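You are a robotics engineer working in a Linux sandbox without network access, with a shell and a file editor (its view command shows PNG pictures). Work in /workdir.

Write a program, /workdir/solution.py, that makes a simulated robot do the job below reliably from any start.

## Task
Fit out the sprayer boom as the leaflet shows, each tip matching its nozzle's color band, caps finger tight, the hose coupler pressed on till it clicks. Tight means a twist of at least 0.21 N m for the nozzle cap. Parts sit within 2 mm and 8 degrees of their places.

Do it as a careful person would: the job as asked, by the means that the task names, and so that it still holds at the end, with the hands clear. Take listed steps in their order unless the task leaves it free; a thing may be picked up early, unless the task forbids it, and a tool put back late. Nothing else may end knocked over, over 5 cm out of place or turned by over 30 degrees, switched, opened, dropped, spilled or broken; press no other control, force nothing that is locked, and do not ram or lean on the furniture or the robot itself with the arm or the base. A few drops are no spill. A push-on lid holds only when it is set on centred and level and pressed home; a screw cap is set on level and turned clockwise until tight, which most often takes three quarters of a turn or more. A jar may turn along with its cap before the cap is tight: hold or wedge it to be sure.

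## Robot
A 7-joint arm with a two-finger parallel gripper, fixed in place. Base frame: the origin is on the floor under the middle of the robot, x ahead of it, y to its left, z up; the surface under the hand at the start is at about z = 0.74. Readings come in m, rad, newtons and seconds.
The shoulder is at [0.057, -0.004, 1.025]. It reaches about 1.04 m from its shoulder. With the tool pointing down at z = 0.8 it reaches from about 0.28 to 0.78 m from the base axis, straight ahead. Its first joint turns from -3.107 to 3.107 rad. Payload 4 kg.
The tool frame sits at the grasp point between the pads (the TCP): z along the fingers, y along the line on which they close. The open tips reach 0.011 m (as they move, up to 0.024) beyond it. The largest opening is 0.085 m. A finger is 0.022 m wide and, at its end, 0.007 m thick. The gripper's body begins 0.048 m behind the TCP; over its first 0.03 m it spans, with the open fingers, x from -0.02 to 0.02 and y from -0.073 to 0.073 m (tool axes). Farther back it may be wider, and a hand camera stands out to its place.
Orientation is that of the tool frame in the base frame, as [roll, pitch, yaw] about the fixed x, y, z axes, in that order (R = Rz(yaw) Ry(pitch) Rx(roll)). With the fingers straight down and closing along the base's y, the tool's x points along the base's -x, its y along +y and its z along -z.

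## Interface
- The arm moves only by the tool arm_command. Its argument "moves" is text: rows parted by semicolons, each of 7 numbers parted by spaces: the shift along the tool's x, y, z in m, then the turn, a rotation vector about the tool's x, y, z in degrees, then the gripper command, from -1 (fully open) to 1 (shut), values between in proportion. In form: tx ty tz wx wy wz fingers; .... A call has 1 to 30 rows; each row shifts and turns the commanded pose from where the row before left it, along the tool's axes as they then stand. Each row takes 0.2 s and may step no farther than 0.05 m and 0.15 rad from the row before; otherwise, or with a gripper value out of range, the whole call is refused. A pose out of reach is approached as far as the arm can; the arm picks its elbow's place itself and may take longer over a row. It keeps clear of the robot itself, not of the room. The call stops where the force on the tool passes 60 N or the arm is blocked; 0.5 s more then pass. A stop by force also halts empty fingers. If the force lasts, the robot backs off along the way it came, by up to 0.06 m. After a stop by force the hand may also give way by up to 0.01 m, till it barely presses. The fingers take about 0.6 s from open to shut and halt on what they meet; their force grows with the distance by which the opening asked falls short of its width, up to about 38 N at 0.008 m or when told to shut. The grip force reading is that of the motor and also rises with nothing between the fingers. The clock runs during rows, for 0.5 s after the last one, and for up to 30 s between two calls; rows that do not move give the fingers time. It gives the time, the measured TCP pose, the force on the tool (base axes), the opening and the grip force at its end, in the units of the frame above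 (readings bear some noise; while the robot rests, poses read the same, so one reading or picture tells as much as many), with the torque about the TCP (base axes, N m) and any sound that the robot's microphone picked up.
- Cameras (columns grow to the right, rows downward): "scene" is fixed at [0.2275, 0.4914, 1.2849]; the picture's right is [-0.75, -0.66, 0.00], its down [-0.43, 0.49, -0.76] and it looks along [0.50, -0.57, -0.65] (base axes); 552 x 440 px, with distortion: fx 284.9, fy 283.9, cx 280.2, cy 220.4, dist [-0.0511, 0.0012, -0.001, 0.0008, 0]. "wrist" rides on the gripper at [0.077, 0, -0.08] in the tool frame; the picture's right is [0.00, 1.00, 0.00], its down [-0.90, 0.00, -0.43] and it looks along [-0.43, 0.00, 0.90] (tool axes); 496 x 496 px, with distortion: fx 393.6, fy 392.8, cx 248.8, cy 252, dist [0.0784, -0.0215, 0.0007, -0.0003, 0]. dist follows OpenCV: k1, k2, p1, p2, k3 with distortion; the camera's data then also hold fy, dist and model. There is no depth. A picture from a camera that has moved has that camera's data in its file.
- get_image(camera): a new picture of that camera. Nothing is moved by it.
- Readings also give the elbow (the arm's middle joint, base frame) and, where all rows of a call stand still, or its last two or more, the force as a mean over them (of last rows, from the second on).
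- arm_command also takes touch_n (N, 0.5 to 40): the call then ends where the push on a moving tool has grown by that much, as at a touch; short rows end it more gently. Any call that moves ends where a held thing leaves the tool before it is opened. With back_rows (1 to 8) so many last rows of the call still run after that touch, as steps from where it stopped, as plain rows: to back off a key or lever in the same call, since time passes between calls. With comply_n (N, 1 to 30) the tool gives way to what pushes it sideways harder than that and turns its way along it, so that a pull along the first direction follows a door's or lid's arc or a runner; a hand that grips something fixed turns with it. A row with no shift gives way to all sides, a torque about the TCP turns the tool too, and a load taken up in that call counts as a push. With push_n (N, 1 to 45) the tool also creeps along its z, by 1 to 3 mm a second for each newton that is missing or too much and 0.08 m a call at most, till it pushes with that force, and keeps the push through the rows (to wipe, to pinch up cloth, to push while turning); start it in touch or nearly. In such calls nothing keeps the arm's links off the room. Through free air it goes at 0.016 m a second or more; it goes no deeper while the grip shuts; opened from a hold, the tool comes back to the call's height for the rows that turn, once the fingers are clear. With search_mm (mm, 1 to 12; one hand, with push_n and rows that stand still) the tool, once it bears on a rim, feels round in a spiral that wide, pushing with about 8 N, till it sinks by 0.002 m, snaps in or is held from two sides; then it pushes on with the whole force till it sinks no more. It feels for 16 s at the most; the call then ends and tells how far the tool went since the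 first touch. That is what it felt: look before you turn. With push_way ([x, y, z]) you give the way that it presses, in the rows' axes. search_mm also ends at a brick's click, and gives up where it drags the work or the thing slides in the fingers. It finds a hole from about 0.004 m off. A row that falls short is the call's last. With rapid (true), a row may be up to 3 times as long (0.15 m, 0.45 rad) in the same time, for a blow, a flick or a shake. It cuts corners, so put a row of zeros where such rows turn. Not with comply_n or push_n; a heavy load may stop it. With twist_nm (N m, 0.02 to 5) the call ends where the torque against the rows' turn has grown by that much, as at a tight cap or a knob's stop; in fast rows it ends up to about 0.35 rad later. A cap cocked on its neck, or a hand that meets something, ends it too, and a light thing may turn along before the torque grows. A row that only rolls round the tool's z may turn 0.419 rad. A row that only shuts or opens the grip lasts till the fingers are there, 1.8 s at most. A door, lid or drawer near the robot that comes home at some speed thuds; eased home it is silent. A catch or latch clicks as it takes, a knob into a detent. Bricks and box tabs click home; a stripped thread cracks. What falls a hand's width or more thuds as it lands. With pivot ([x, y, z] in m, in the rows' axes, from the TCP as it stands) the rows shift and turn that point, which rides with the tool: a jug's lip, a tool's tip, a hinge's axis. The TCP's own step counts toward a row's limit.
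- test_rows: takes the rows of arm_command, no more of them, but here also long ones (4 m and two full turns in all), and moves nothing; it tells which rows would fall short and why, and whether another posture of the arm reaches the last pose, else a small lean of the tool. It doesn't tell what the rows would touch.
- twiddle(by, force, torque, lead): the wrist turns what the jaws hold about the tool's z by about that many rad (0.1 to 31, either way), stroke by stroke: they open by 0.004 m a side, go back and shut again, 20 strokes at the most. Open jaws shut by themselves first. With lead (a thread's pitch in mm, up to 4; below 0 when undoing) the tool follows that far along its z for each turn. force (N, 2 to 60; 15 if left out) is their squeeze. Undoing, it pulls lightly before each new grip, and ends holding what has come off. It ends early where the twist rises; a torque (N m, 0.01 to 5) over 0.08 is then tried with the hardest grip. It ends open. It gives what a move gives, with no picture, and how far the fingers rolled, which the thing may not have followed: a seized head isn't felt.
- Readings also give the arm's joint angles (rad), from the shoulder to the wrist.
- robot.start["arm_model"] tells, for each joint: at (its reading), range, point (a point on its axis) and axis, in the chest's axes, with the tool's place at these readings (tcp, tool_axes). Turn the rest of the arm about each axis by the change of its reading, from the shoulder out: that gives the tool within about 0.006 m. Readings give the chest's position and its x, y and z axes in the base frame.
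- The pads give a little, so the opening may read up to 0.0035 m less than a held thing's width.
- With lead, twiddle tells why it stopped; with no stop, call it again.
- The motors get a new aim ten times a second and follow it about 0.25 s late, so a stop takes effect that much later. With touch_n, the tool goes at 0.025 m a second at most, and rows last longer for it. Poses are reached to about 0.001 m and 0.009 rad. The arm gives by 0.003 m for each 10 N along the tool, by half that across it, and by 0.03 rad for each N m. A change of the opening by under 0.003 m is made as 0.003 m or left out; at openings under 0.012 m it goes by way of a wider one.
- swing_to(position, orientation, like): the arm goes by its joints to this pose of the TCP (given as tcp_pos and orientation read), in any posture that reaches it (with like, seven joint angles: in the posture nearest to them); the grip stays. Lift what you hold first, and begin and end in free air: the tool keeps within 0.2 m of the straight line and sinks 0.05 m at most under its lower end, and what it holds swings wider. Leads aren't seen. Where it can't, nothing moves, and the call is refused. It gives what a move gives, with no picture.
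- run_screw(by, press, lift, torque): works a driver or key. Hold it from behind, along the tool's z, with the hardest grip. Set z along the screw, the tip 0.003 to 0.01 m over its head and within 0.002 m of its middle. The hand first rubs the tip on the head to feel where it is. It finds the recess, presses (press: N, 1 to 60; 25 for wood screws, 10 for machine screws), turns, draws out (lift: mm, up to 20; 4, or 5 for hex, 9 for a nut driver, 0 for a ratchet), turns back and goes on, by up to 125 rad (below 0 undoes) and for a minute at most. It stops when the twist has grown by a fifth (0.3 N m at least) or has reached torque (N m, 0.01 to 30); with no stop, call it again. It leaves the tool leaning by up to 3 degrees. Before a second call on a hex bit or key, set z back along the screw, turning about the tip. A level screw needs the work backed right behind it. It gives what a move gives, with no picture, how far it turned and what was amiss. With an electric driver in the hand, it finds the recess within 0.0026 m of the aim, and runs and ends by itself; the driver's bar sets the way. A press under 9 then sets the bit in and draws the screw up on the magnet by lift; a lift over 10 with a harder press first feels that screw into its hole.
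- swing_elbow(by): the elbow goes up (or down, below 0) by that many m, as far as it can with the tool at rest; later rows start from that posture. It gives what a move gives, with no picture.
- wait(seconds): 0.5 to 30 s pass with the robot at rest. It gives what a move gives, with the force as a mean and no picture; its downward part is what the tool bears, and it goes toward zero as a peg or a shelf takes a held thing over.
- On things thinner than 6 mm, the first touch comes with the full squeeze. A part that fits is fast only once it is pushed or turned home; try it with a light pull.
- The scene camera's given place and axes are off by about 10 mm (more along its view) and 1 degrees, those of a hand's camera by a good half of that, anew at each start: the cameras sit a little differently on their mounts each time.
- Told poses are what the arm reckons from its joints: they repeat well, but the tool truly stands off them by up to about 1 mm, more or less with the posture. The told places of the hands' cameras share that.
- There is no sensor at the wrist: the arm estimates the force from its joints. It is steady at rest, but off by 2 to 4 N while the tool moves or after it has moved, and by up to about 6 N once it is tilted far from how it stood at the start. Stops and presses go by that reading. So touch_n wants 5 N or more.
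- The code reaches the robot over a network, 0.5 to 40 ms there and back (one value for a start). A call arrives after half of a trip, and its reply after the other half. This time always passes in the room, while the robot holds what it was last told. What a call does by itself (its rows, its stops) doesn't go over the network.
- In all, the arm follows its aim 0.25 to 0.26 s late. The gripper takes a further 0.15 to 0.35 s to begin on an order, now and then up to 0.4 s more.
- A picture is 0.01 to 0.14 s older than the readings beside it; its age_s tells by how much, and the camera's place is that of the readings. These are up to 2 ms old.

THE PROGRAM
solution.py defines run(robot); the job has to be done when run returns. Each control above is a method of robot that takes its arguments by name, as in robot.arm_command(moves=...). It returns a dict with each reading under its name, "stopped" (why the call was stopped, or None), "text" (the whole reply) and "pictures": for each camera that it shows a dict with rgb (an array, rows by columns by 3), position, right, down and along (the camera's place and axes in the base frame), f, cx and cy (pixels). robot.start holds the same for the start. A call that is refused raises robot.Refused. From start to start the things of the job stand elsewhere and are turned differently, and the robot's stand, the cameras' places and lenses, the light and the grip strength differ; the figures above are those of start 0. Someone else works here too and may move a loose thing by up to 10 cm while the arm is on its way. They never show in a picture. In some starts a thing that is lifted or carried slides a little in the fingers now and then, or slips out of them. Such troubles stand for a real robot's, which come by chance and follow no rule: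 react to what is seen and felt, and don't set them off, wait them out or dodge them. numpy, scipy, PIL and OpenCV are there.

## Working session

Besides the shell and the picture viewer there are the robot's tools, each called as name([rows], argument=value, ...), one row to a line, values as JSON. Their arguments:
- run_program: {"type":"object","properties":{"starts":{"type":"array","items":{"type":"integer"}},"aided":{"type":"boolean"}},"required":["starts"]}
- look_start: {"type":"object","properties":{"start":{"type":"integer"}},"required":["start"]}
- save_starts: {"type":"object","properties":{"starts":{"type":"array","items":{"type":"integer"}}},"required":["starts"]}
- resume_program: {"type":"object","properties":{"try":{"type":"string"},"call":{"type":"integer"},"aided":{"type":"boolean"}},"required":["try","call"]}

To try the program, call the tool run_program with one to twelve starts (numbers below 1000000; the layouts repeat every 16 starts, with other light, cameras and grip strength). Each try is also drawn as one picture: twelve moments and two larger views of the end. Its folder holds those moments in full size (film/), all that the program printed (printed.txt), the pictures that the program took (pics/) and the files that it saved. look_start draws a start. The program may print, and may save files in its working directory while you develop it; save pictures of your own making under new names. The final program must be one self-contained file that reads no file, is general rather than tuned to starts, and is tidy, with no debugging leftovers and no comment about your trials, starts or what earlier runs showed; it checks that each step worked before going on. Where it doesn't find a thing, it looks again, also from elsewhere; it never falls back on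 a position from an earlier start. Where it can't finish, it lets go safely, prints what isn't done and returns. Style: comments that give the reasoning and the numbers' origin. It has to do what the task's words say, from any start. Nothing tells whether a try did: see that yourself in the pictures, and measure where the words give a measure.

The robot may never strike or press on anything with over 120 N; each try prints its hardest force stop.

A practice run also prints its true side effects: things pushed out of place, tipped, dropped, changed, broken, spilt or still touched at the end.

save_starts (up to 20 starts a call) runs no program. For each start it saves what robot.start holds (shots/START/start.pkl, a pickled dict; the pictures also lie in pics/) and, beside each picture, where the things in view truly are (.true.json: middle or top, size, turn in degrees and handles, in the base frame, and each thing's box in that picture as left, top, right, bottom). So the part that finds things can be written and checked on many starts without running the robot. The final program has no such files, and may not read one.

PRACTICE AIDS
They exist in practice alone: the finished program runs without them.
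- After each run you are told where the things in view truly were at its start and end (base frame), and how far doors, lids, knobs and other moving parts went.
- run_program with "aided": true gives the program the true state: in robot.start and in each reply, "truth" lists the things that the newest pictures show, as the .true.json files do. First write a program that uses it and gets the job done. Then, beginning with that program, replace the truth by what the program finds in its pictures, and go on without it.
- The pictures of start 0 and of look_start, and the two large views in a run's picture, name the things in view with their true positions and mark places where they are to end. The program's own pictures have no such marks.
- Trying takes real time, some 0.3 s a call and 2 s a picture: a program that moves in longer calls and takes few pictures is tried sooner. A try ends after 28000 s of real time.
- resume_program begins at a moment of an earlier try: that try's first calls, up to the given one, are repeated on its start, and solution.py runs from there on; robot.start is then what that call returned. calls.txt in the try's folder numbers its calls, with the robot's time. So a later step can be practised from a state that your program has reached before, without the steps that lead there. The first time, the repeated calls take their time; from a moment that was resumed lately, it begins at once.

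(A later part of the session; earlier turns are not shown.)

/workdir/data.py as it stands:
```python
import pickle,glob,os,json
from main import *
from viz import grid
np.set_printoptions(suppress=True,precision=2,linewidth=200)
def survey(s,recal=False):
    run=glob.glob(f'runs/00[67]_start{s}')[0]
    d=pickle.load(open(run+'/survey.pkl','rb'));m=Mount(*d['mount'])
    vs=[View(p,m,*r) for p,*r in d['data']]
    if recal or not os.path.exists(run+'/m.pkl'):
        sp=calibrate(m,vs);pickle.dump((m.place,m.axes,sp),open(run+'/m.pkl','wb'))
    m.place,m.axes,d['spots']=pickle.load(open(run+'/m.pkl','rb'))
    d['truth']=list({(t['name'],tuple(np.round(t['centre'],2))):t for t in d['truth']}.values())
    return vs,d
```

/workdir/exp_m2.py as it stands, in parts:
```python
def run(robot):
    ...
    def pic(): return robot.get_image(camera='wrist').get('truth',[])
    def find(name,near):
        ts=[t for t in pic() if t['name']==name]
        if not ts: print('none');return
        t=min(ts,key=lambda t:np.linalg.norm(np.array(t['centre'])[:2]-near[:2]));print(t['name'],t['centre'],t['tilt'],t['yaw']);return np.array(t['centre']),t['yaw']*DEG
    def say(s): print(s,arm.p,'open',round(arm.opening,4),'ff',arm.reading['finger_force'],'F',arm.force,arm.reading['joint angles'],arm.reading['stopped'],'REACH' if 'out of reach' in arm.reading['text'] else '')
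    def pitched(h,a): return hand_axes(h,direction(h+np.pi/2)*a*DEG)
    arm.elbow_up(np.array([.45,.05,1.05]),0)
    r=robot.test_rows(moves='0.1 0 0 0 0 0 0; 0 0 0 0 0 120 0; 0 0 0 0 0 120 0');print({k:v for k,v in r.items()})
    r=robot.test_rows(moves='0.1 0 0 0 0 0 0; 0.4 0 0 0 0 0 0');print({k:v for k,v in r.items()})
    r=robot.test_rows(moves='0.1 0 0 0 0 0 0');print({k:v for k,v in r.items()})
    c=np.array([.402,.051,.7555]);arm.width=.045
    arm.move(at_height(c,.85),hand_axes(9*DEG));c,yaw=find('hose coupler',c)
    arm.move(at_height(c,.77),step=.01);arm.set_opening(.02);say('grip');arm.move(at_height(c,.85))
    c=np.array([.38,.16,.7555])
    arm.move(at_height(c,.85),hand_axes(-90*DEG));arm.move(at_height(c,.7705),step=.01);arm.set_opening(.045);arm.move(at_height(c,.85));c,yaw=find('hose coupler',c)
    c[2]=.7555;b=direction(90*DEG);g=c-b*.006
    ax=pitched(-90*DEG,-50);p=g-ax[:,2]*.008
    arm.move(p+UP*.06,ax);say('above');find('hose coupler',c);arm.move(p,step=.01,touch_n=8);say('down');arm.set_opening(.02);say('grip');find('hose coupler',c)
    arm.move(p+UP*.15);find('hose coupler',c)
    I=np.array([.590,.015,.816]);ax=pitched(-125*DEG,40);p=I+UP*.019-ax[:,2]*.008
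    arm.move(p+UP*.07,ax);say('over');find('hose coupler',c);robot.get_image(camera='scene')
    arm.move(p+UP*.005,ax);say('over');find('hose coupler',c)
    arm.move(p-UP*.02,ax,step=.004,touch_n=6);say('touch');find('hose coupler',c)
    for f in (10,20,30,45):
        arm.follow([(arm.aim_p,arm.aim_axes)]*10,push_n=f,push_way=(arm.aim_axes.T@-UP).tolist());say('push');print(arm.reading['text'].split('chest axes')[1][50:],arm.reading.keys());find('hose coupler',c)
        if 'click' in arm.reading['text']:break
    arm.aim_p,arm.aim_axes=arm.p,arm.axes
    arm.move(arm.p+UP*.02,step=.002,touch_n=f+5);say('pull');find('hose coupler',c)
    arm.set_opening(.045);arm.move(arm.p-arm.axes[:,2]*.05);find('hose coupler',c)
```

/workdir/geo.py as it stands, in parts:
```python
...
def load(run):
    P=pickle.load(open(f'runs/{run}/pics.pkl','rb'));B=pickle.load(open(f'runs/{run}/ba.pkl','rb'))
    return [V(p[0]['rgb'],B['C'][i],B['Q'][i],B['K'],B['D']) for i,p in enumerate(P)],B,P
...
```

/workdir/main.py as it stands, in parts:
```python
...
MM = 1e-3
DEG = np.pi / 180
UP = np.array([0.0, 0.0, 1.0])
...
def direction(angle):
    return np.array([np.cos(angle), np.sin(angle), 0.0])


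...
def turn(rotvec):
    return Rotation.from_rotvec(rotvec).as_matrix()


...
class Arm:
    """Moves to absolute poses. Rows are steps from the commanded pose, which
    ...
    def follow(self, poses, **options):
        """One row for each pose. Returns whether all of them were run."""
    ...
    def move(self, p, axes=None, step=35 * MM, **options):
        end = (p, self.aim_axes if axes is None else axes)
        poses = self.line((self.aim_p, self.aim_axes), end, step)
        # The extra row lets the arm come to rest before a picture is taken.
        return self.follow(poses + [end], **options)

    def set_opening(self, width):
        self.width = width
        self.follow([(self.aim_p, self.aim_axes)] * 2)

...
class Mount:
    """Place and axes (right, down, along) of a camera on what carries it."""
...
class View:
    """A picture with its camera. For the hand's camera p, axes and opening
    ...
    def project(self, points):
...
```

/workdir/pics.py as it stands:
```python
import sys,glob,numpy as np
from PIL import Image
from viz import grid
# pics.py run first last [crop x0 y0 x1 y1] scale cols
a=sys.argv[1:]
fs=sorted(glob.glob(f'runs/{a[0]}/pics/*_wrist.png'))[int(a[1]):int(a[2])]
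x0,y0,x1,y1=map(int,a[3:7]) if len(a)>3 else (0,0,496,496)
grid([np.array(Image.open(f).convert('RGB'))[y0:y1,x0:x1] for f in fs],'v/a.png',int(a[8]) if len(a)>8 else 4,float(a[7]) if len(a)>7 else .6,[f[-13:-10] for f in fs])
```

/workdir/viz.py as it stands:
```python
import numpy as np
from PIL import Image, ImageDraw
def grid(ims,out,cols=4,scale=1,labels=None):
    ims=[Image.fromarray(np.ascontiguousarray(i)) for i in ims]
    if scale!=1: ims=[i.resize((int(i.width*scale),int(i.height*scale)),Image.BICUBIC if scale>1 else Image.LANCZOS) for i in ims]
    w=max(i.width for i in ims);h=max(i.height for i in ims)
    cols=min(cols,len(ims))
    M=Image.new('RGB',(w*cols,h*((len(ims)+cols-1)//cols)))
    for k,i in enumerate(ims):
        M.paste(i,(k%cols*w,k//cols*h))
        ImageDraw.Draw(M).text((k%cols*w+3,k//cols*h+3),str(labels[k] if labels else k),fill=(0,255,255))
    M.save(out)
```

View /workdir/v/a.png

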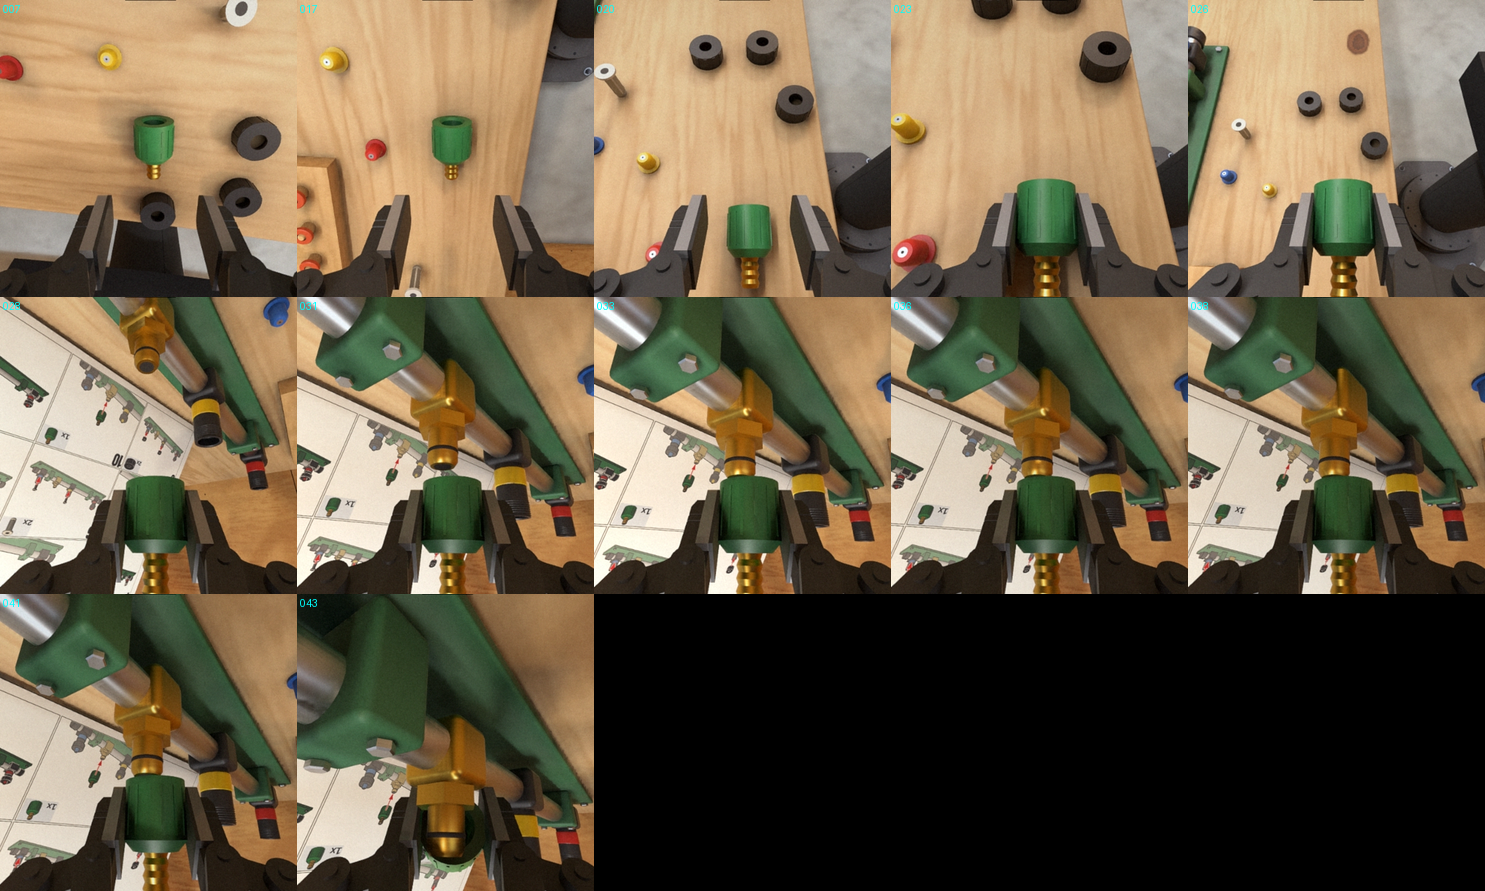

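```bash
cd /workdir && cut -c1-170 runs/009_start0/printed.txt | sed -n 3,24p
```

```text
{'stopped': None, 'text': 'every row is in reach', 'every row is in reach': '', 'truth': [{'name': 'nozzle strainer', 'centre': [0.416, 0.317, 0.756], 'size': [0.017, 0.0
hose coupler [0.402, 0.051, 0.755] 90 -171.0
grip [0.4026 0.0514 0.7707] open 0.0308 ff 35.4 F [1.05 0.35 0.63] [0.089, 0.593, -0.079, 2.192, 0.133, 0.353, -0.124] None 
hose coupler [0.379, 0.161, 0.756] 90 -179.0
above [0.38   0.1614 0.8212] open 0.0448 ff 0.1 F [ 4.3 -2.8 -0.7] [1.25, 0.988, 0.597, 1.646, 0.131, 1.241, -2.386] None 
hose coupler [0.379, 0.161, 0.756] 90 -179.0
down [0.3802 0.1614 0.7629] open 0.0448 ff 0.5 F [ 2.9 -1.   4.5] [1.232, 1.107, 0.565, 1.628, 0.087, 1.155, -2.412] None 
grip [0.379  0.1621 0.7635] open 0.0304 ff 36.8 F [ 0.87 -0.45  6.99] [1.23, 1.105, 0.565, 1.625, 0.086, 1.162, -2.41] None 
hose coupler [0.379, 0.161, 0.755] 90 179.0
hose coupler [0.38, 0.16, 0.903] 90 180.0
over [0.5872 0.0106 0.9123] open 0.0304 ff 36.4 F [-2.1  1.9  2.2] [-0.257, 0.567, 0.147, 1.831, -1.07, 0.897, -1.04] None 
hose coupler [0.592, 0.017, 0.911] 0 -134.0
over [0.5878 0.0109 0.8476] open 0.0304 ff 37.0 F [-1.5  1.6  2.7] [-0.291, 0.693, 0.093, 1.876, -1.199, 0.799, -0.846] None 
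hose coupler [0.592, 0.017, 0.846] 0 -134.0
touch [0.5881 0.0108 0.8415] open 0.0304 ff 36.5 F [-1.4  2.4  3.5] [-0.295, 0.705, 0.087, 1.878, -1.21, 0.791, -0.829] stopped in row 4: the force on the tool changed by
hose coupler [0.593, 0.017, 0.84] 0 -134.0
push [0.5882 0.0108 0.8415] open 0.0304 ff 37.4 F [-2.68  2.46  9.52] [-0.297, 0.707, 0.086, 1.878, -1.213, 0.791, -0.824] None 
0.0, 1.0]] dict_keys(['stopped', 'text', 't', 'tcp_pos', 'orientation', 'contact_force', 'mean force', 'moment', 'opening', 'finger_force', 'joint angles', 'elbow', "join
hose coupler [0.593, 0.017, 0.84] 0 -134.0
push [0.5882 0.0108 0.8414] open 0.0304 ff 37.2 F [-5.34  2.24 18.96] [-0.298, 0.709, 0.084, 1.878, -1.215, 0.791, -0.819] None 
0.0, 1.0]] dict_keys(['stopped', 'text', 't', 'tcp_pos', 'orientation', 'contact_force', 'mean force', 'moment', 'opening', 'finger_force', 'joint angles', 'elbow', "join
hose coupler [0.593, 0.017, 0.84] 0 -134.0
```

```bash
cd /workdir && python - <<'E'
s=open('exp_m2.py').read()
s='\n'.join(l for l in s.split('\n') if 'test_rows' not in l)
s=s.replace("p=g-ax[:,2]*.008","p=g-ax[:,2]*.0145").replace("p=I+UP*.019-ax[:,2]*.008","p=I+UP*.019-ax[:,2]*.0145").replace("touch_n=f+5","touch_n=min(f+5,40)").replace(",arm.reading.keys()","").replace("(10,20,30,45)","(10,15,20,25,30,36,45)")
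s=s.replace("    arm.aim_p,arm.aim_axes=arm.p,arm.axes\n","    print(arm.reading.keys());arm.aim_p,arm.aim_axes=arm.p,arm.axes\n")
open('exp_m2.py','w').write(s)
E
cat main.py exp_m2.py > solution.py
```

```text
(no output)
```

run_program(starts=[0], aided=true)

```text
start 0: the program ran to its end; ended at 62 s after 44 calls; force stops 0; side effects: none; picture: runs/010_start0/film.png
truly, at the start (base frame, m): nozzle strainer middle [0.416, 0.317, 0.756], turned -97.0 degrees; sealing washer middle [0.514, 0.279, 0.769], turned -94.0 degrees; red spray tip middle [0.446, 0.166, 0.748], turned 163.0 degrees; nozzle strainer middle [0.505, 0.018, 0.756], turned -42.0 degrees; sealing washer middle [0.511, 0.24, 0.769], turned -94.0 degrees; yellow spray tip middle [0.466, 0.094, 0.748], turned -65.0 degrees; nozzle strainer middle [0.5, 0.455, 0.756], turned -38.0 degrees; sealing washer middle [0.509, 0.2, 0.769], turned -94.0 degrees; blue spray tip middle [0.518, 0.076, 0.748], turned 118.0 degrees; nozzle cap middle [0.423, -0.03, 0.748], turned -149.0 degrees; nozzle cap middle [0.336, 0.036, 0.748], turned 30.0 degrees; nozzle cap middle [0.364, -0.036, 0.748], turned -162.0 degrees; hose coupler middle [0.402, 0.051, 0.755], turned -171.0 degrees; leaflet middle [0.768, 0.02, 0.873], turned -82.0 degrees; nozzle rack middle [0.515, 0.299, 0.756], turned -94.0 degrees
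truly, at the end (base frame, m): nozzle strainer middle [0.416, 0.317, 0.756], turned -97.0 degrees; sealing washer middle [0.514, 0.279, 0.769], turned -94.0 degrees; red spray tip middle [0.446, 0.166, 0.748], turned 163.0 degrees; nozzle strainer middle [0.514, 0.003, 0.747], turned 8.0 degrees; sealing washer middle [0.511, 0.24, 0.769], turned -94.0 degrees; yellow spray tip middle [0.466, 0.094, 0.748], turned -65.0 degrees; nozzle strainer middle [0.5, 0.455, 0.756], turned -38.0 degrees; sealing washer middle [0.509, 0.2, 0.769], turned -94.0 degrees; blue spray tip middle [0.518, 0.076, 0.748], turned 118.0 degrees; nozzle cap middle [0.423, -0.03, 0.748], turned -149.0 degrees; nozzle cap middle [0.336, 0.036, 0.748], turned 30.0 degrees; nozzle cap middle [0.364, -0.036, 0.748], turned -162.0 degrees; hose coupler middle [0.638, 0.03, 0.756], turned -136.0 degrees; leaflet middle [0.768, 0.02, 0.873], turned -82.0 degrees; nozzle rack middle [0.515, 0.299, 0.756], turned -94.0 degrees

hose coupler [0.466, 0.037, 0.755] 93 -142.0
hose coupler [0.465, 0.036, 0.905] 93 -142.0
over [0.5852 0.0077 0.9177] open 0.0408 ff 38.0 F [-2.1  1.8  2.1] [-0.272, 0.559, 0.136, 1.827, -1.052, 0.906, -1.052] None 
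hose coupler [0.586, 0.02, 0.912] 33 83.0
over [0.5848 0.0075 0.8515] open 0.0408 ff 37.9 F [-1.4  1.8  3.4] [-0.309, 0.684, 0.084, 1.878, -1.18, 0.806, -0.857] None 
hose coupler [0.585, 0.02, 0.846] 33 83.0
touch [0.5853 0.0082 0.8453] open 0.0408 ff 37.9 F [-1.1  2.5  2.6] [-0.311, 0.698, 0.077, 1.88, -1.194, 0.796, -0.838] stopped in row 4: the force on the tool changed by as much as was asked; the commanded pose now lies on the row's line, as far along as the tool got 
hose coupler [0.586, 0.02, 0.84] 33 83.0
push [0.5854 0.0082 0.8452] open 0.0408 ff 37.7 F [-2.97  3.82  9.03] [-0.316, 0.7, 0.075, 1.878, -1.196, 0.799, -0.831] None 
0.0, 1.0]]
hose coupler [0.586, 0.02, 0.84] 33 84.0
push [0.5854 0.0084 0.8451] open 0.0408 ff 37.6 F [-4.49  3.9  14.51] [-0.318, 0.702, 0.073, 1.88, -1.199, 0.799, -0.826] None 
0.0, 1.0]]
hose coupler [0.586, 0.021, 0.84] 33 84.0
push [0.5838 0.0097 0.8302] open 0.0404 ff 38.0 F [-5.32  6.23 14.21] [-0.326, 0.733, 0.059, 1.888, -1.232, 0.78, -0.775] None 
05, 0.0001, 1.0]]
hose coupler [0.588, 0.027, 0.824] 52 117.0
push [0.5839 0.0098 0.8299] open 0.0404 ff 37.8 F [-11.89   5.04  24.26] [-0.332, 0.737, 0.056, 1.89, -1.237, 0.782, -0.764] None 
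0.0, 1.0]]
hose coupler [0.589, 0.027, 0.824] 53 117.0
push [0.5905 0.0138 0.8249] open 0.038 ff 37.8 F [-4.56  7.68 26.82] [-0.337, 0.756, 0.038, 1.883, -1.267, 0.773, -0.726] None 
04, 0.0002, 1.0]]
hose coupler [0.598, 0.032, 0.82] 67 142.0
push [0.59   0.008  0.8181] open 0.0296 ff 31.8 F [-1.09  4.04 33.25] [-0.346, 0.77, 0.038, 1.885, -1.279, 0.766, -0.707] None 
0.0, 1.0]]
hose coupler [0.604, 0.028, 0.82] 67 124.0
push [0.5935 0.0129 0.8096] open 0.0296 ff 32.8 F [ 0.26  6.57 40.51] [-0.347, 0.794, 0.023, 1.881, -1.311, 0.75, -0.668] None 
06, 0.0001, 1.0]]
hose coupler [0.609, 0.035, 0.81] 92 148.0
dict_keys(['stopped', 'text', 't', 'tcp_pos', 'orientation', 'contact_force', 'mean force', 'moment', 'opening', 'finger_force', 'joint angles', 'elbow', "joints allow a turn about the tool's z of", 'chest position', 'chest axes', 'truth', 'pictures'])
pull [0.5917 0.0123 0.8092] open 0.0296 ff 31.7 F [10.   9.8  4.4] [-0.332, 0.784, 0.035, 1.881, -1.286, 0.745, -0.707] None 
hose coupler [0.607, 0.035, 0.809] 95 150.0
hose coupler [0.638, 0.03, 0.756] 90 -136.0
```

```bash
cd /workdir && cut -c1-170 runs/010_start0/printed.txt | sed -n 10,24p; python pics.py 010_start0 6 30 100 100 400 496 .8 6
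```

```text
over [0.5852 0.0077 0.9177] open 0.0408 ff 38.0 F [-2.1  1.8  2.1] [-0.272, 0.559, 0.136, 1.827, -1.052, 0.906, -1.052] None 
hose coupler [0.586, 0.02, 0.912] 33 83.0
over [0.5848 0.0075 0.8515] open 0.0408 ff 37.9 F [-1.4  1.8  3.4] [-0.309, 0.684, 0.084, 1.878, -1.18, 0.806, -0.857] None 
hose coupler [0.585, 0.02, 0.846] 33 83.0
touch [0.5853 0.0082 0.8453] open 0.0408 ff 37.9 F [-1.1  2.5  2.6] [-0.311, 0.698, 0.077, 1.88, -1.194, 0.796, -0.838] stopped in row 4: the force on the tool changed by
hose coupler [0.586, 0.02, 0.84] 33 83.0
push [0.5854 0.0082 0.8452] open 0.0408 ff 37.7 F [-2.97  3.82  9.03] [-0.316, 0.7, 0.075, 1.878, -1.196, 0.799, -0.831] None 
0.0, 1.0]]
hose coupler [0.586, 0.02, 0.84] 33 84.0
push [0.5854 0.0084 0.8451] open 0.0408 ff 37.6 F [-4.49  3.9  14.51] [-0.318, 0.702, 0.073, 1.88, -1.199, 0.799, -0.826] None 
0.0, 1.0]]
hose coupler [0.586, 0.021, 0.84] 33 84.0
push [0.5838 0.0097 0.8302] open 0.0404 ff 38.0 F [-5.32  6.23 14.21] [-0.326, 0.733, 0.059, 1.888, -1.232, 0.78, -0.775] None 
05, 0.0001, 1.0]]
hose coupler [0.588, 0.027, 0.824] 52 117.0
```

View /workdir/v/a.png

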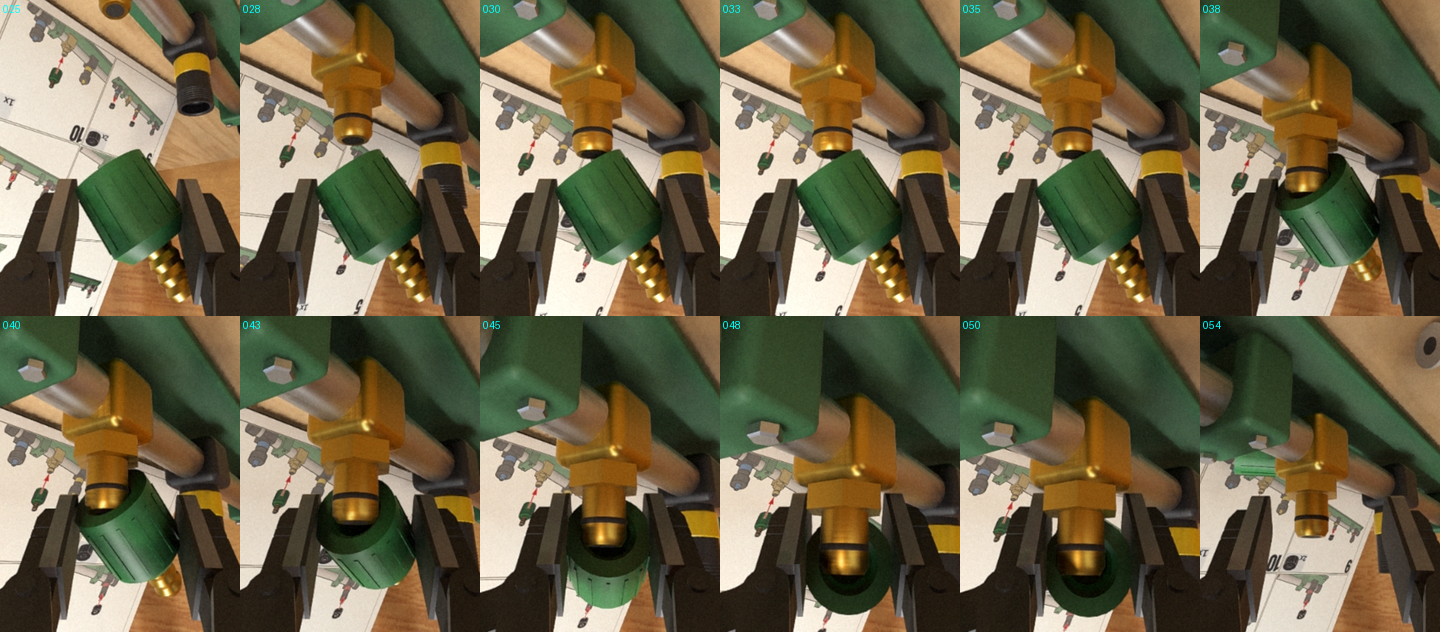

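```bash
cd /workdir && cut -c1-170 runs/010_start0/printed.txt | sed -n 1,8p; cut -c1-100 runs/010_start0/calls.txt | head -12; cut -c1-100 runs/009_start0/calls.txt | head -14
```

```text
hose coupler [0.402, 0.051, 0.755] 90 -171.0
grip [0.4028 0.051  0.7702] open 0.02 ff 0.1 F [0.39 0.82 0.43] [0.084, 0.597, -0.084, 2.189, 0.14, 0.356, -0.126] None 
hose coupler [0.471, 0.036, 0.756] 90 -119.0
above [0.4721 0.0415 0.8258] open 0.0452 ff 0.0 F [ 3.8 -1.8 -1. ] [1.011, 0.991, 0.693, 1.698, 0.229, 1.031, -2.187] None 
hose coupler [0.471, 0.036, 0.756] 90 -119.0
down [0.4719 0.0415 0.7654] open 0.0452 ff 0.0 F [ 2.8 -1.1 -0.3] [0.991, 1.115, 0.658, 1.684, 0.185, 0.944, -2.231] None 
grip [0.4719 0.0416 0.7657] open 0.0408 ff 37.7 F [ 2.93 -1.08  0.21] [0.991, 1.114, 0.658, 1.684, 0.185, 0.944, -2.229] None 
hose coupler [0.466, 0.037, 0.755] 93 -142.0
1 7.9 s swing_to
2 9.8 s arm_command
3 9.8 s get_image
4 12.1 s arm_command
5 13.4 s arm_command
6 14.8 s arm_command
7 18.5 s arm_command
8 20.8 s arm_command
9 22.1 s arm_command
10 23.4 s arm_command
11 23.4 s get_image
12 25.7 s arm_command
1 7.9 s swing_to
2 7.9 s test_rows
3 7.9 s test_rows
4 7.9 s test_rows
5 9.8 s arm_command
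6 9.8 s get_image
7 12.2 s arm_command
8 13.5 s arm_command
9 14.8 s arm_command
10 18.5 s arm_command
11 20.8 s arm_command
12 22.1 s arm_command
13 23.4 s arm_command
14 23.4 s get_image
```

run_program(starts=[0], aided=true)

```text
start 0: the program ran to its end; ended at 62 s after 44 calls; force stops 0; side effects: none; picture: runs/011_start0/film.png
truly, at the start (base frame, m): nozzle strainer middle [0.416, 0.317, 0.756], turned -97.0 degrees; sealing washer middle [0.514, 0.279, 0.769], turned -94.0 degrees; red spray tip middle [0.446, 0.166, 0.748], turned 163.0 degrees; nozzle strainer middle [0.505, 0.018, 0.756], turned -42.0 degrees; sealing washer middle [0.511, 0.24, 0.769], turned -94.0 degrees; yellow spray tip middle [0.466, 0.094, 0.748], turned -65.0 degrees; nozzle strainer middle [0.5, 0.455, 0.756], turned -38.0 degrees; sealing washer middle [0.509, 0.2, 0.769], turned -94.0 degrees; blue spray tip middle [0.518, 0.076, 0.748], turned 118.0 degrees; nozzle cap middle [0.423, -0.03, 0.748], turned -149.0 degrees; nozzle cap middle [0.336, 0.036, 0.748], turned 30.0 degrees; nozzle cap middle [0.364, -0.036, 0.748], turned -162.0 degrees; hose coupler middle [0.402, 0.051, 0.755], turned -171.0 degrees; leaflet middle [0.768, 0.02, 0.873], turned -82.0 degrees; nozzle rack middle [0.515, 0.299, 0.756], turned -94.0 degrees
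truly, at the end (base frame, m): nozzle strainer middle [0.416, 0.317, 0.756], turned -97.0 degrees; sealing washer middle [0.514, 0.279, 0.769], turned -94.0 degrees; red spray tip middle [0.446, 0.166, 0.748], turned 163.0 degrees; nozzle strainer middle [0.505, 0.018, 0.756], turned -42.0 degrees; sealing washer middle [0.511, 0.24, 0.769], turned -94.0 degrees; yellow spray tip middle [0.466, 0.094, 0.748], turned -65.0 degrees; nozzle strainer middle [0.5, 0.455, 0.756], turned -38.0 degrees; sealing washer middle [0.509, 0.2, 0.769], turned -94.0 degrees; blue spray tip middle [0.518, 0.076, 0.748], turned 118.0 degrees; nozzle cap middle [0.423, -0.03, 0.748], turned -149.0 degrees; nozzle cap middle [0.336, 0.036, 0.748], turned 30.0 degrees; nozzle cap middle [0.364, -0.036, 0.748], turned -162.0 degrees; hose coupler middle [0.637, 0.032, 0.756], turned 88.0 degrees; leaflet middle [0.768, 0.02, 0.873], turned -82.0 degrees; nozzle rack middle [0.515, 0.299, 0.756], turned -94.0 degrees
.417] None 
hose coupler [0.38, 0.16, 0.755] 90 -180.0
hose coupler [0.38, 0.161, 0.905] 90 -180.0
over [0.5854 0.0073 0.9176] open 0.0304 ff 37.4 F [-2.2  2.   2.4] [-0.251, 0.559, 0.168, 1.833, -1.073, 0.918, -1.033] None 
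hose coupler [0.591, 0.015, 0.912] 1 -134.0
over [0.585  0.0077 0.8525] open 0.0304 ff 37.3 F [-1.4  1.3  3.1] [-0.286, 0.682, 0.117, 1.881, -1.201, 0.824, -0.838] None 
hose coupler [0.59, 0.015, 0.847] 1 -134.0
touch [0.5854 0.0075 0.8453] open 0.0304 ff 37.3 F [-1.2  2.4  3.9] [-0.291, 0.698, 0.11, 1.883, -1.215, 0.815, -0.817] stopped in row 5: the force on the tool changed by as much as was asked; the commanded pose now lies on the row's line, as far along as the tool got 
hose coupler [0.591, 0.015, 0.84] 1 -134.0
push [0.5854 0.0076 0.8453] open 0.0304 ff 37.9 F [-2.81  2.44  9.3 ] [-0.293, 0.7, 0.11, 1.883, -1.216, 0.815, -0.813] None 
0.0, 1.0]]
hose coupler [0.591, 0.015, 0.84] 1 -134.0
push [0.5854 0.0076 0.8453] open 0.0304 ff 37.2 F [-4.4   2.34 14.66] [-0.295, 0.7, 0.108, 1.883, -1.22, 0.815, -0.81] None 
0.0, 1.0]]
hose coupler [0.591, 0.015, 0.84] 1 -134.0
push [0.5855 0.0076 0.8452] open 0.0304 ff 37.9 F [-5.6   2.34 19.33] [-0.295, 0.702, 0.108, 1.883, -1.222, 0.815, -0.806] None 
0.0, 1.0]]
hose coupler [0.591, 0.015, 0.84] 1 -134.0
push [0.5857 0.0079 0.8449] open 0.0304 ff 37.5 F [-7.67  2.18 24.32] [-0.298, 0.702, 0.103, 1.888, -1.232, 0.81, -0.791] None 
0.0, 1.0]]
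hose coupler [0.591, 0.016, 0.84] 2 -134.0
push [0.586  0.0079 0.8445] open 0.0304 ff 37.3 F [-8.09  2.69 29.34] [-0.304, 0.703, 0.098, 1.892, -1.241, 0.808, -0.775] None 
0.0, 1.0]]
hose coupler [0.592, 0.016, 0.839] 3 -135.0
push [0.589  0.0113 0.8404] open 0.0304 ff 36.9 F [-6.33  4.1  33.76] [-0.304, 0.716, 0.089, 1.89, -1.26, 0.799, -0.75] None 
07, 0.0001, 1.0]]
hose coupler [0.596, 0.021, 0.837] 16 -137.0
push [0.5943 0.0123 0.8197] open 0.0304 ff 36.3 F [ 1.42  5.01 35.55] [-0.321, 0.771, 0.063, 1.885, -1.318, 0.782, -0.674] None 
05, 0.0001, 1.0]]
hose coupler [0.606, 0.03, 0.819] 69 -161.0
dict_keys(['stopped', 'text', 't', 'tcp_pos', 'orientation', 'contact_force', 'mean force', 'moment', 'opening', 'finger_force', 'joint angles', 'elbow', "joints allow a turn about the tool's z of", 'chest position', 'chest axes', 'truth', 'pictures'])
pull [0.591  0.0147 0.8177] open 0.03 ff 35.0 F [9.8 9.2 3.2] [-0.304, 0.766, 0.075, 1.883, -1.288, 0.78, -0.723] None 
hose coupler [0.603, 0.033, 0.817] 76 -169.0
hose coupler [0.637, 0.032, 0.756] 90 88.0
```

```bash
cd /workdir && cut -c1-130 runs/011_start0/printed.txt | sed -n 1,9p; python pics.py 011_start0 6 30 100 100 400 496 .8 6
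```

```text
hose coupler [0.402, 0.051, 0.755] 90 -171.0
grip [0.4029 0.051  0.7704] open 0.0308 ff 35.4 F [0.45 0.75 0.63] [0.084, 0.595, -0.084, 2.189, 0.14, 0.356, -0.126] None 
hose coupler [0.379, 0.16, 0.756] 90 -180.0
above [0.3801 0.1655 0.8257] open 0.0448 ff 0.0 F [ 4.5 -2.5 -1. ] [1.246, 0.981, 0.588, 1.63, 0.136, 1.264, -2.386] None 
hose coupler [0.379, 0.16, 0.756] 90 -180.0
down [0.3799 0.1652 0.7651] open 0.0448 ff 0.0 F [ 2.8 -1.4 -0.1] [1.229, 1.101, 0.559, 1.618, 0.091, 1.169, -2.417] None 
grip [0.3799 0.1652 0.765 ] open 0.0304 ff 37.3 F [ 2.95 -1.39 -0.12] [1.229, 1.101, 0.559, 1.618, 0.091, 1.169, -2.417] None 
hose coupler [0.38, 0.16, 0.755] 90 -180.0
hose coupler [0.38, 0.161, 0.905] 90 -180.0
```

View /workdir/v/a.png

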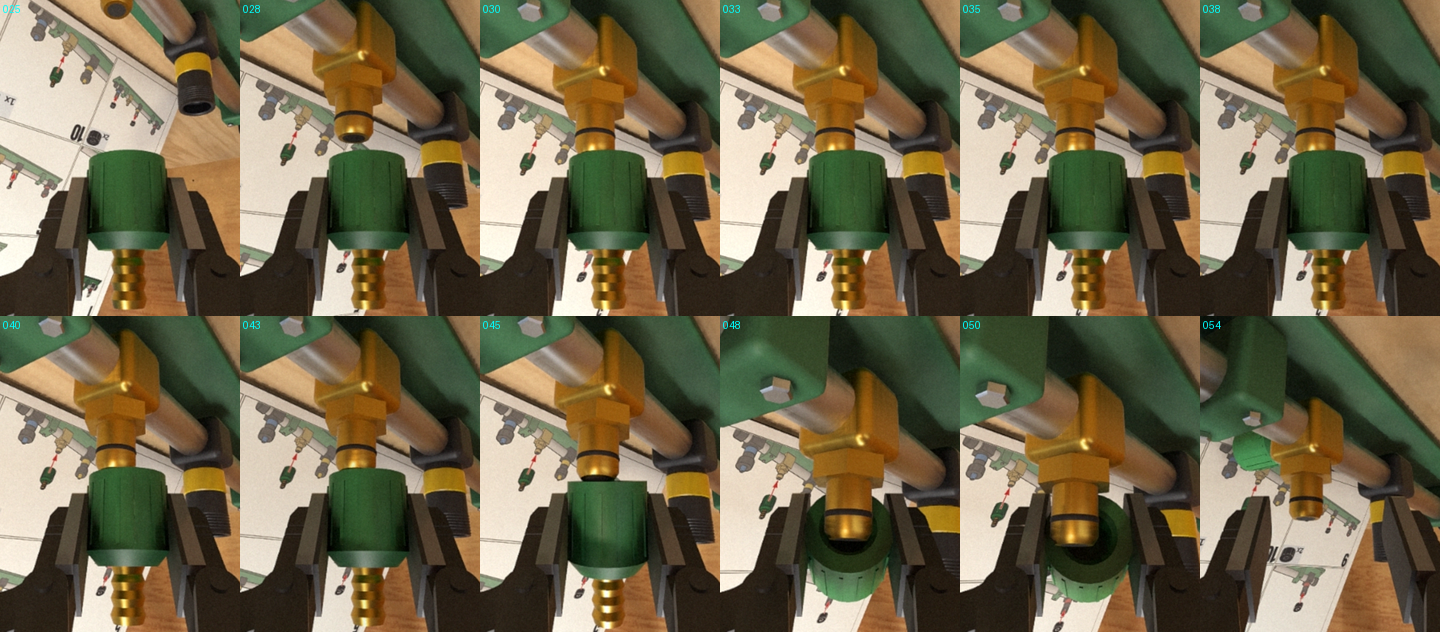

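```bash
cd /workdir && cat > exp_m3.py <<'E'

def run(robot):
    np.set_printoptions(suppress=True,precision=4,linewidth=200)
    arm=Arm(robot);arm.width=.02
    def pic(): return robot.get_image(camera='wrist').get('truth',[])
    def find(name='hose coupler'):
        for t in pic():
            if t['name']==name: print(t['centre'],t['tilt'])
    def say(s): print(s,arm.p,'open',round(arm.opening,4),'F',arm.force,arm.reading['text'].split(']]')[1])
    def push(f,**k):
        way=(arm.aim_axes.T@-UP)*[.5,.5,1]
        arm.follow([(arm.aim_p,arm.aim_axes)]*10,push_n=f,push_way=(arm.aim_axes.T@-UP).tolist(),**k);say('push');find()
    push(8,search_mm=3)
    for f in (10,15,20,25,30,36,45):
        push(f)
        if 'click' in arm.reading['text']:break
    print(arm.reading.keys());arm.aim_p,arm.aim_axes=arm.p,arm.axes
    for i in range(5): arm.move(arm.aim_p+UP*.002,step=.002);say('pull')
    find()
    arm.set_opening(.045);arm.move(arm.p-arm.axes[:,2]*.05);find()
E
cat main.py exp_m3.py > solution.py
```

```text
(no output)
```

resume_program(try="011_start0", call=29, aided=true)

```text
start 0: the program ran to its end; ended at 87 s after 25 calls; force stops 0; side effects: none; picture: runs/012_start0/film.png
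truly, at the start (base frame, m): nozzle strainer middle [0.416, 0.317, 0.756], turned -97.0 degrees; sealing washer middle [0.514, 0.279, 0.769], turned -94.0 degrees; red spray tip middle [0.446, 0.166, 0.748], turned 163.0 degrees; nozzle strainer middle [0.505, 0.018, 0.756], turned -42.0 degrees; sealing washer middle [0.511, 0.24, 0.769], turned -94.0 degrees; yellow spray tip middle [0.466, 0.094, 0.748], turned -65.0 degrees; nozzle strainer middle [0.5, 0.455, 0.756], turned -38.0 degrees; sealing washer middle [0.509, 0.2, 0.769], turned -94.0 degrees; blue spray tip middle [0.518, 0.076, 0.748], turned 118.0 degrees; nozzle cap middle [0.423, -0.03, 0.748], turned -149.0 degrees; nozzle cap middle [0.336, 0.036, 0.748], turned 30.0 degrees; nozzle cap middle [0.364, -0.036, 0.748], turned -162.0 degrees; hose coupler middle [0.402, 0.051, 0.755], turned -171.0 degrees; leaflet middle [0.768, 0.02, 0.873], turned -82.0 degrees; nozzle rack middle [0.515, 0.299, 0.756], turned -94.0 degrees
truly, at the end (base frame, m): nozzle strainer middle [0.416, 0.317, 0.756], turned -97.0 degrees; sealing washer middle [0.514, 0.279, 0.769], turned -94.0 degrees; red spray tip middle [0.446, 0.166, 0.748], turned 163.0 degrees; nozzle strainer middle [0.505, 0.018, 0.756], turned -42.0 degrees; sealing washer middle [0.511, 0.24, 0.769], turned -94.0 degrees; yellow spray tip middle [0.466, 0.094, 0.748], turned -65.0 degrees; nozzle strainer middle [0.5, 0.455, 0.756], turned -38.0 degrees; sealing washer middle [0.509, 0.2, 0.769], turned -94.0 degrees; blue spray tip middle [0.518, 0.076, 0.748], turned 118.0 degrees; nozzle cap middle [0.423, -0.03, 0.748], turned -149.0 degrees; nozzle cap middle [0.336, 0.036, 0.748], turned 30.0 degrees; nozzle cap middle [0.364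, -0.036, 0.748], turned -162.0 degrees; hose coupler middle [0.59, 0.005, 0.823], turned -138.0 degrees; leaflet middle [0.768, 0.02, 0.873], turned -82.0 degrees; nozzle rack middle [0.515, 0.299, 0.756], turned -94.0 degrees
push [0.5864 0.0045 0.845 ] open 0.0304 F [-1.2   2.2  10.22] 
[0.592, 0.012, 0.84] 2
push [0.5859 0.0043 0.845 ] open 0.0304 F [1.77 1.9  9.81] 
[0.591, 0.012, 0.839] 2
push [0.5859 0.0043 0.8449] open 0.0304 F [-0.42  1.45 14.25] 
[0.591, 0.012, 0.839] 2
push [0.5859 0.0043 0.8449] open 0.0304 F [-2.04  1.33 19.51] 
[0.591, 0.012, 0.839] 2
push [0.5859 0.0043 0.8448] open 0.0304 F [-3.32  1.47 24.56] 
[0.591, 0.012, 0.839] 2
push [0.586  0.0045 0.8446] open 0.0304 F [-3.64  2.22 29.18] 
[0.592, 0.013, 0.839] 3
push [0.5888 0.0075 0.8388] open 0.0304 F [-1.64  4.01 33.29] 
[0.596, 0.018, 0.836] 20
push [0.5885 0.0039 0.8302] open 0.0304 F [-2.24  2.64 41.34] 
[0.597, 0.016, 0.83] 31
dict_keys(['stopped', 'text', 't', 'tcp_pos', 'orientation', 'contact_force', 'mean force', 'moment', 'opening', 'finger_force', 'joint angles', 'elbow', "joints allow a turn about the tool's z of", 'chest position', 'chest axes', 'truth', 'pictures'])
pull [0.5885 0.0039 0.8302] open 0.0304 F [-2.7  1.8 40.6] 
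pull [0.5886 0.004  0.8302] open 0.0304 F [-1.8  1.9 37. ] 
pull [0.5886 0.004  0.8302] open 0.0304 F [-1.3  2.2 33.6] 
pull [0.5887 0.004  0.8302] open 0.0304 F [ 0.2  2.4 29.6] 
pull [0.5887 0.0041 0.8302] open 0.0304 F [ 1.4  2.4 26.2] 
[0.597, 0.016, 0.83] 31
[0.59, 0.005, 0.823] 0
```

```bash
cd /workdir && python pics.py 012_start0 0 30 100 100 400 496 .8 6; ls runs/012_start0 runs/012_start0/film
```

```text
runs/012_start0:
calls.txt
film
film.png
pics
printed.txt
solution.py

runs/012_start0/film:
00_0s.png
01_8s.png
02_18s.png
03_26s.png
04_32s.png
05_37s.png
06_61s.png
07_66s.png
08_71s.png
09_76s.png
10_87s.png
11_87s.png
```

View /workdir/v/a.png

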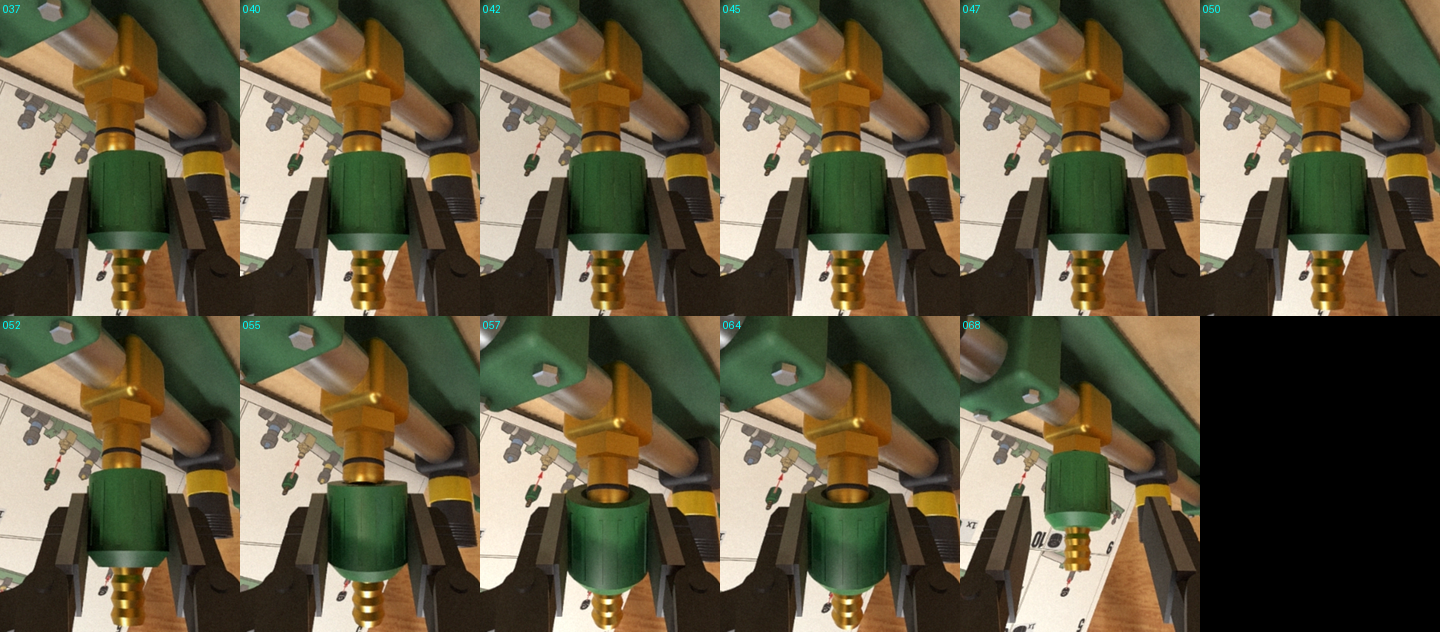

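```bash
cd /workdir && cat runs/012_start0/pics/068_wrist.json; cat > t1.py <<'E'
from data import *
from PIL import Image
st=pickle.load(open('shots/0/start.pkl','rb'))
ax0=Rotation.from_euler('xyz',st['orientation']).as_matrix()
told=Mount.told(st['pictures']['wrist'],np.array(st['tcp_pos']),ax0)
m=Mount(np.array([82.9,-3.1,-79.9])*MM,turn(np.array([-20.11,-20.14,88.22])*DEG))
ims=[]
for f in ('011_start0/pics/025','011_start0/pics/028','012_start0/pics/052','012_start0/pics/055','012_start0/pics/057','012_start0/pics/068'):
    j=json.load(open(f'runs/{f}_wrist.json'));j['rgb']=np.array(Image.open(f'runs/{f}_wrist.png').convert('RGB'))
    Q=np.stack([j['right'],j['down'],j['along']],1);ax=Q@told.axes.T;p=j['position']-ax@told.place
    v=View(j,m,p,ax);im=j['rgb'].copy()
    for c,r in (((.59,.015,.816),.0045),((.59,.015,.808),.0073),((.59,.100,.828),.012),((.59,.100,.804),.012)):
        for u in v.project(np.array(c)+r*np.array([direction(a) for a in np.arange(0,6.28,.2)])): cv2.circle(im,tuple(np.round(u).astype(int)),1,(0,255,255),-1)
    ims.append(im)
grid(ims,'v/a.png',3)
E
python t1.py
```

```text
{"position": [0.5026, -0.1134, 0.8548], "right": [-0.8171, 0.5764, -0.0018], "down": [0.2344, 0.3352, 0.9126], "along": [0.5266, 0.7453, -0.409], "f": 393.6, "cx": 248.8, "cy": 252.0, "fy": 392.8, "dist": [0.0784, -0.0215, 0.0007, -0.0003, 0], "model": "radial", "age_s": 0.036}
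```

View /workdir/v/a.png

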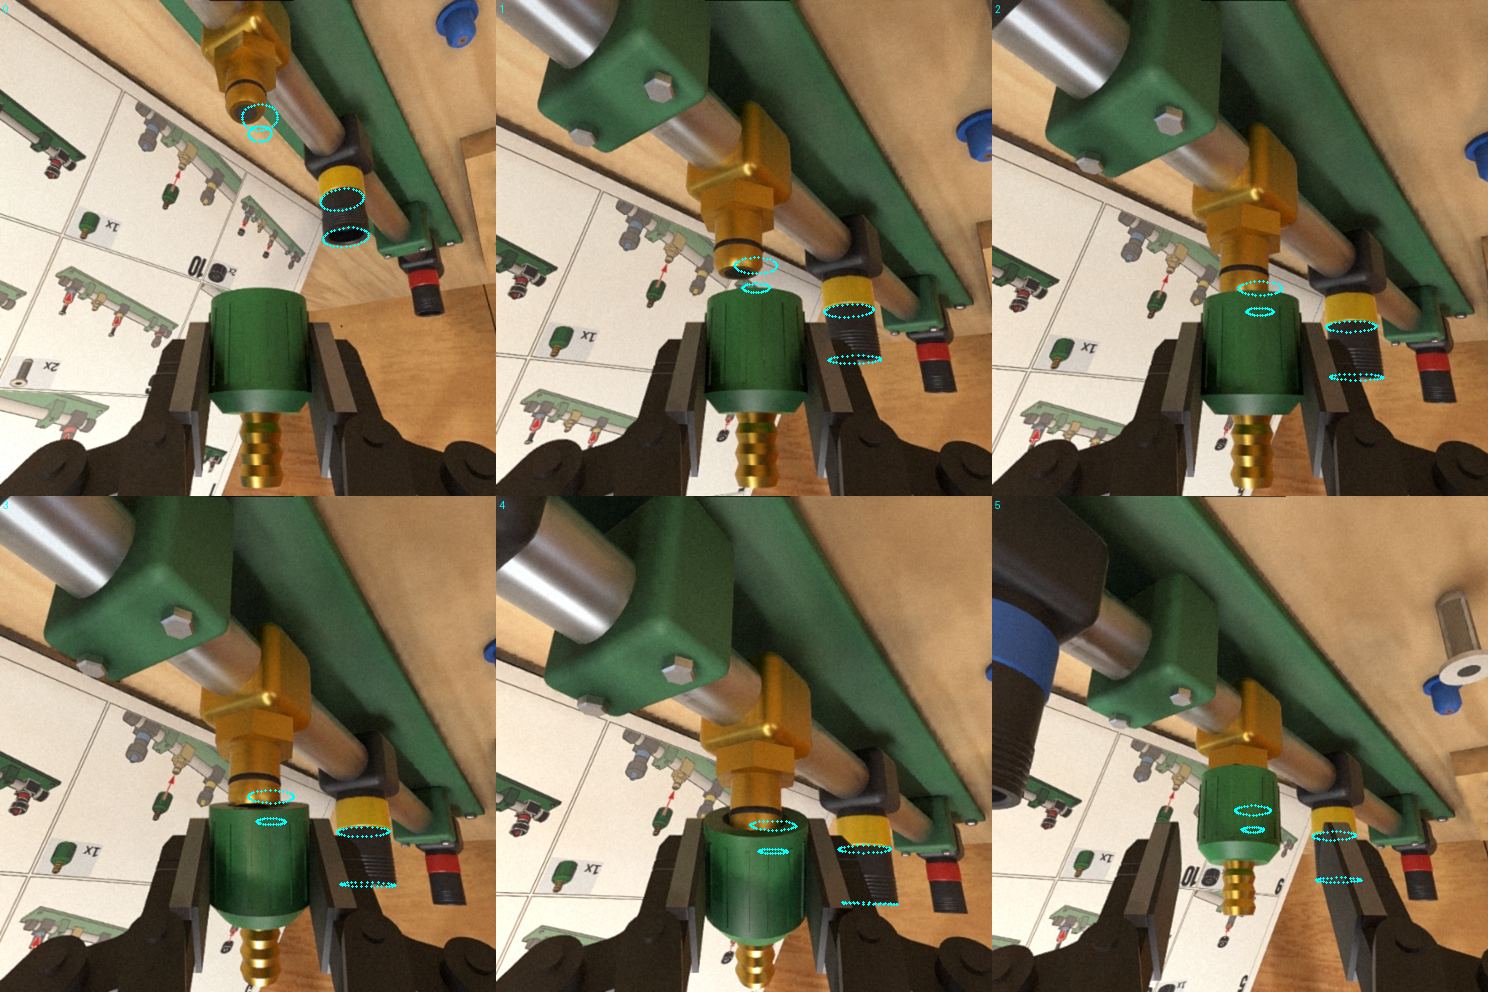

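```bash
cd /workdir && sed -i 's/    push(8,search_mm=3)/    arm.move(arm.aim_p+[0,-.009,0]);find();arm.move(arm.aim_p-UP*.04,step=.004,touch_n=6);say("touch");find()/' exp_m3.py && cat main.py exp_m3.py > solution.py
```

```text
(no output)
```

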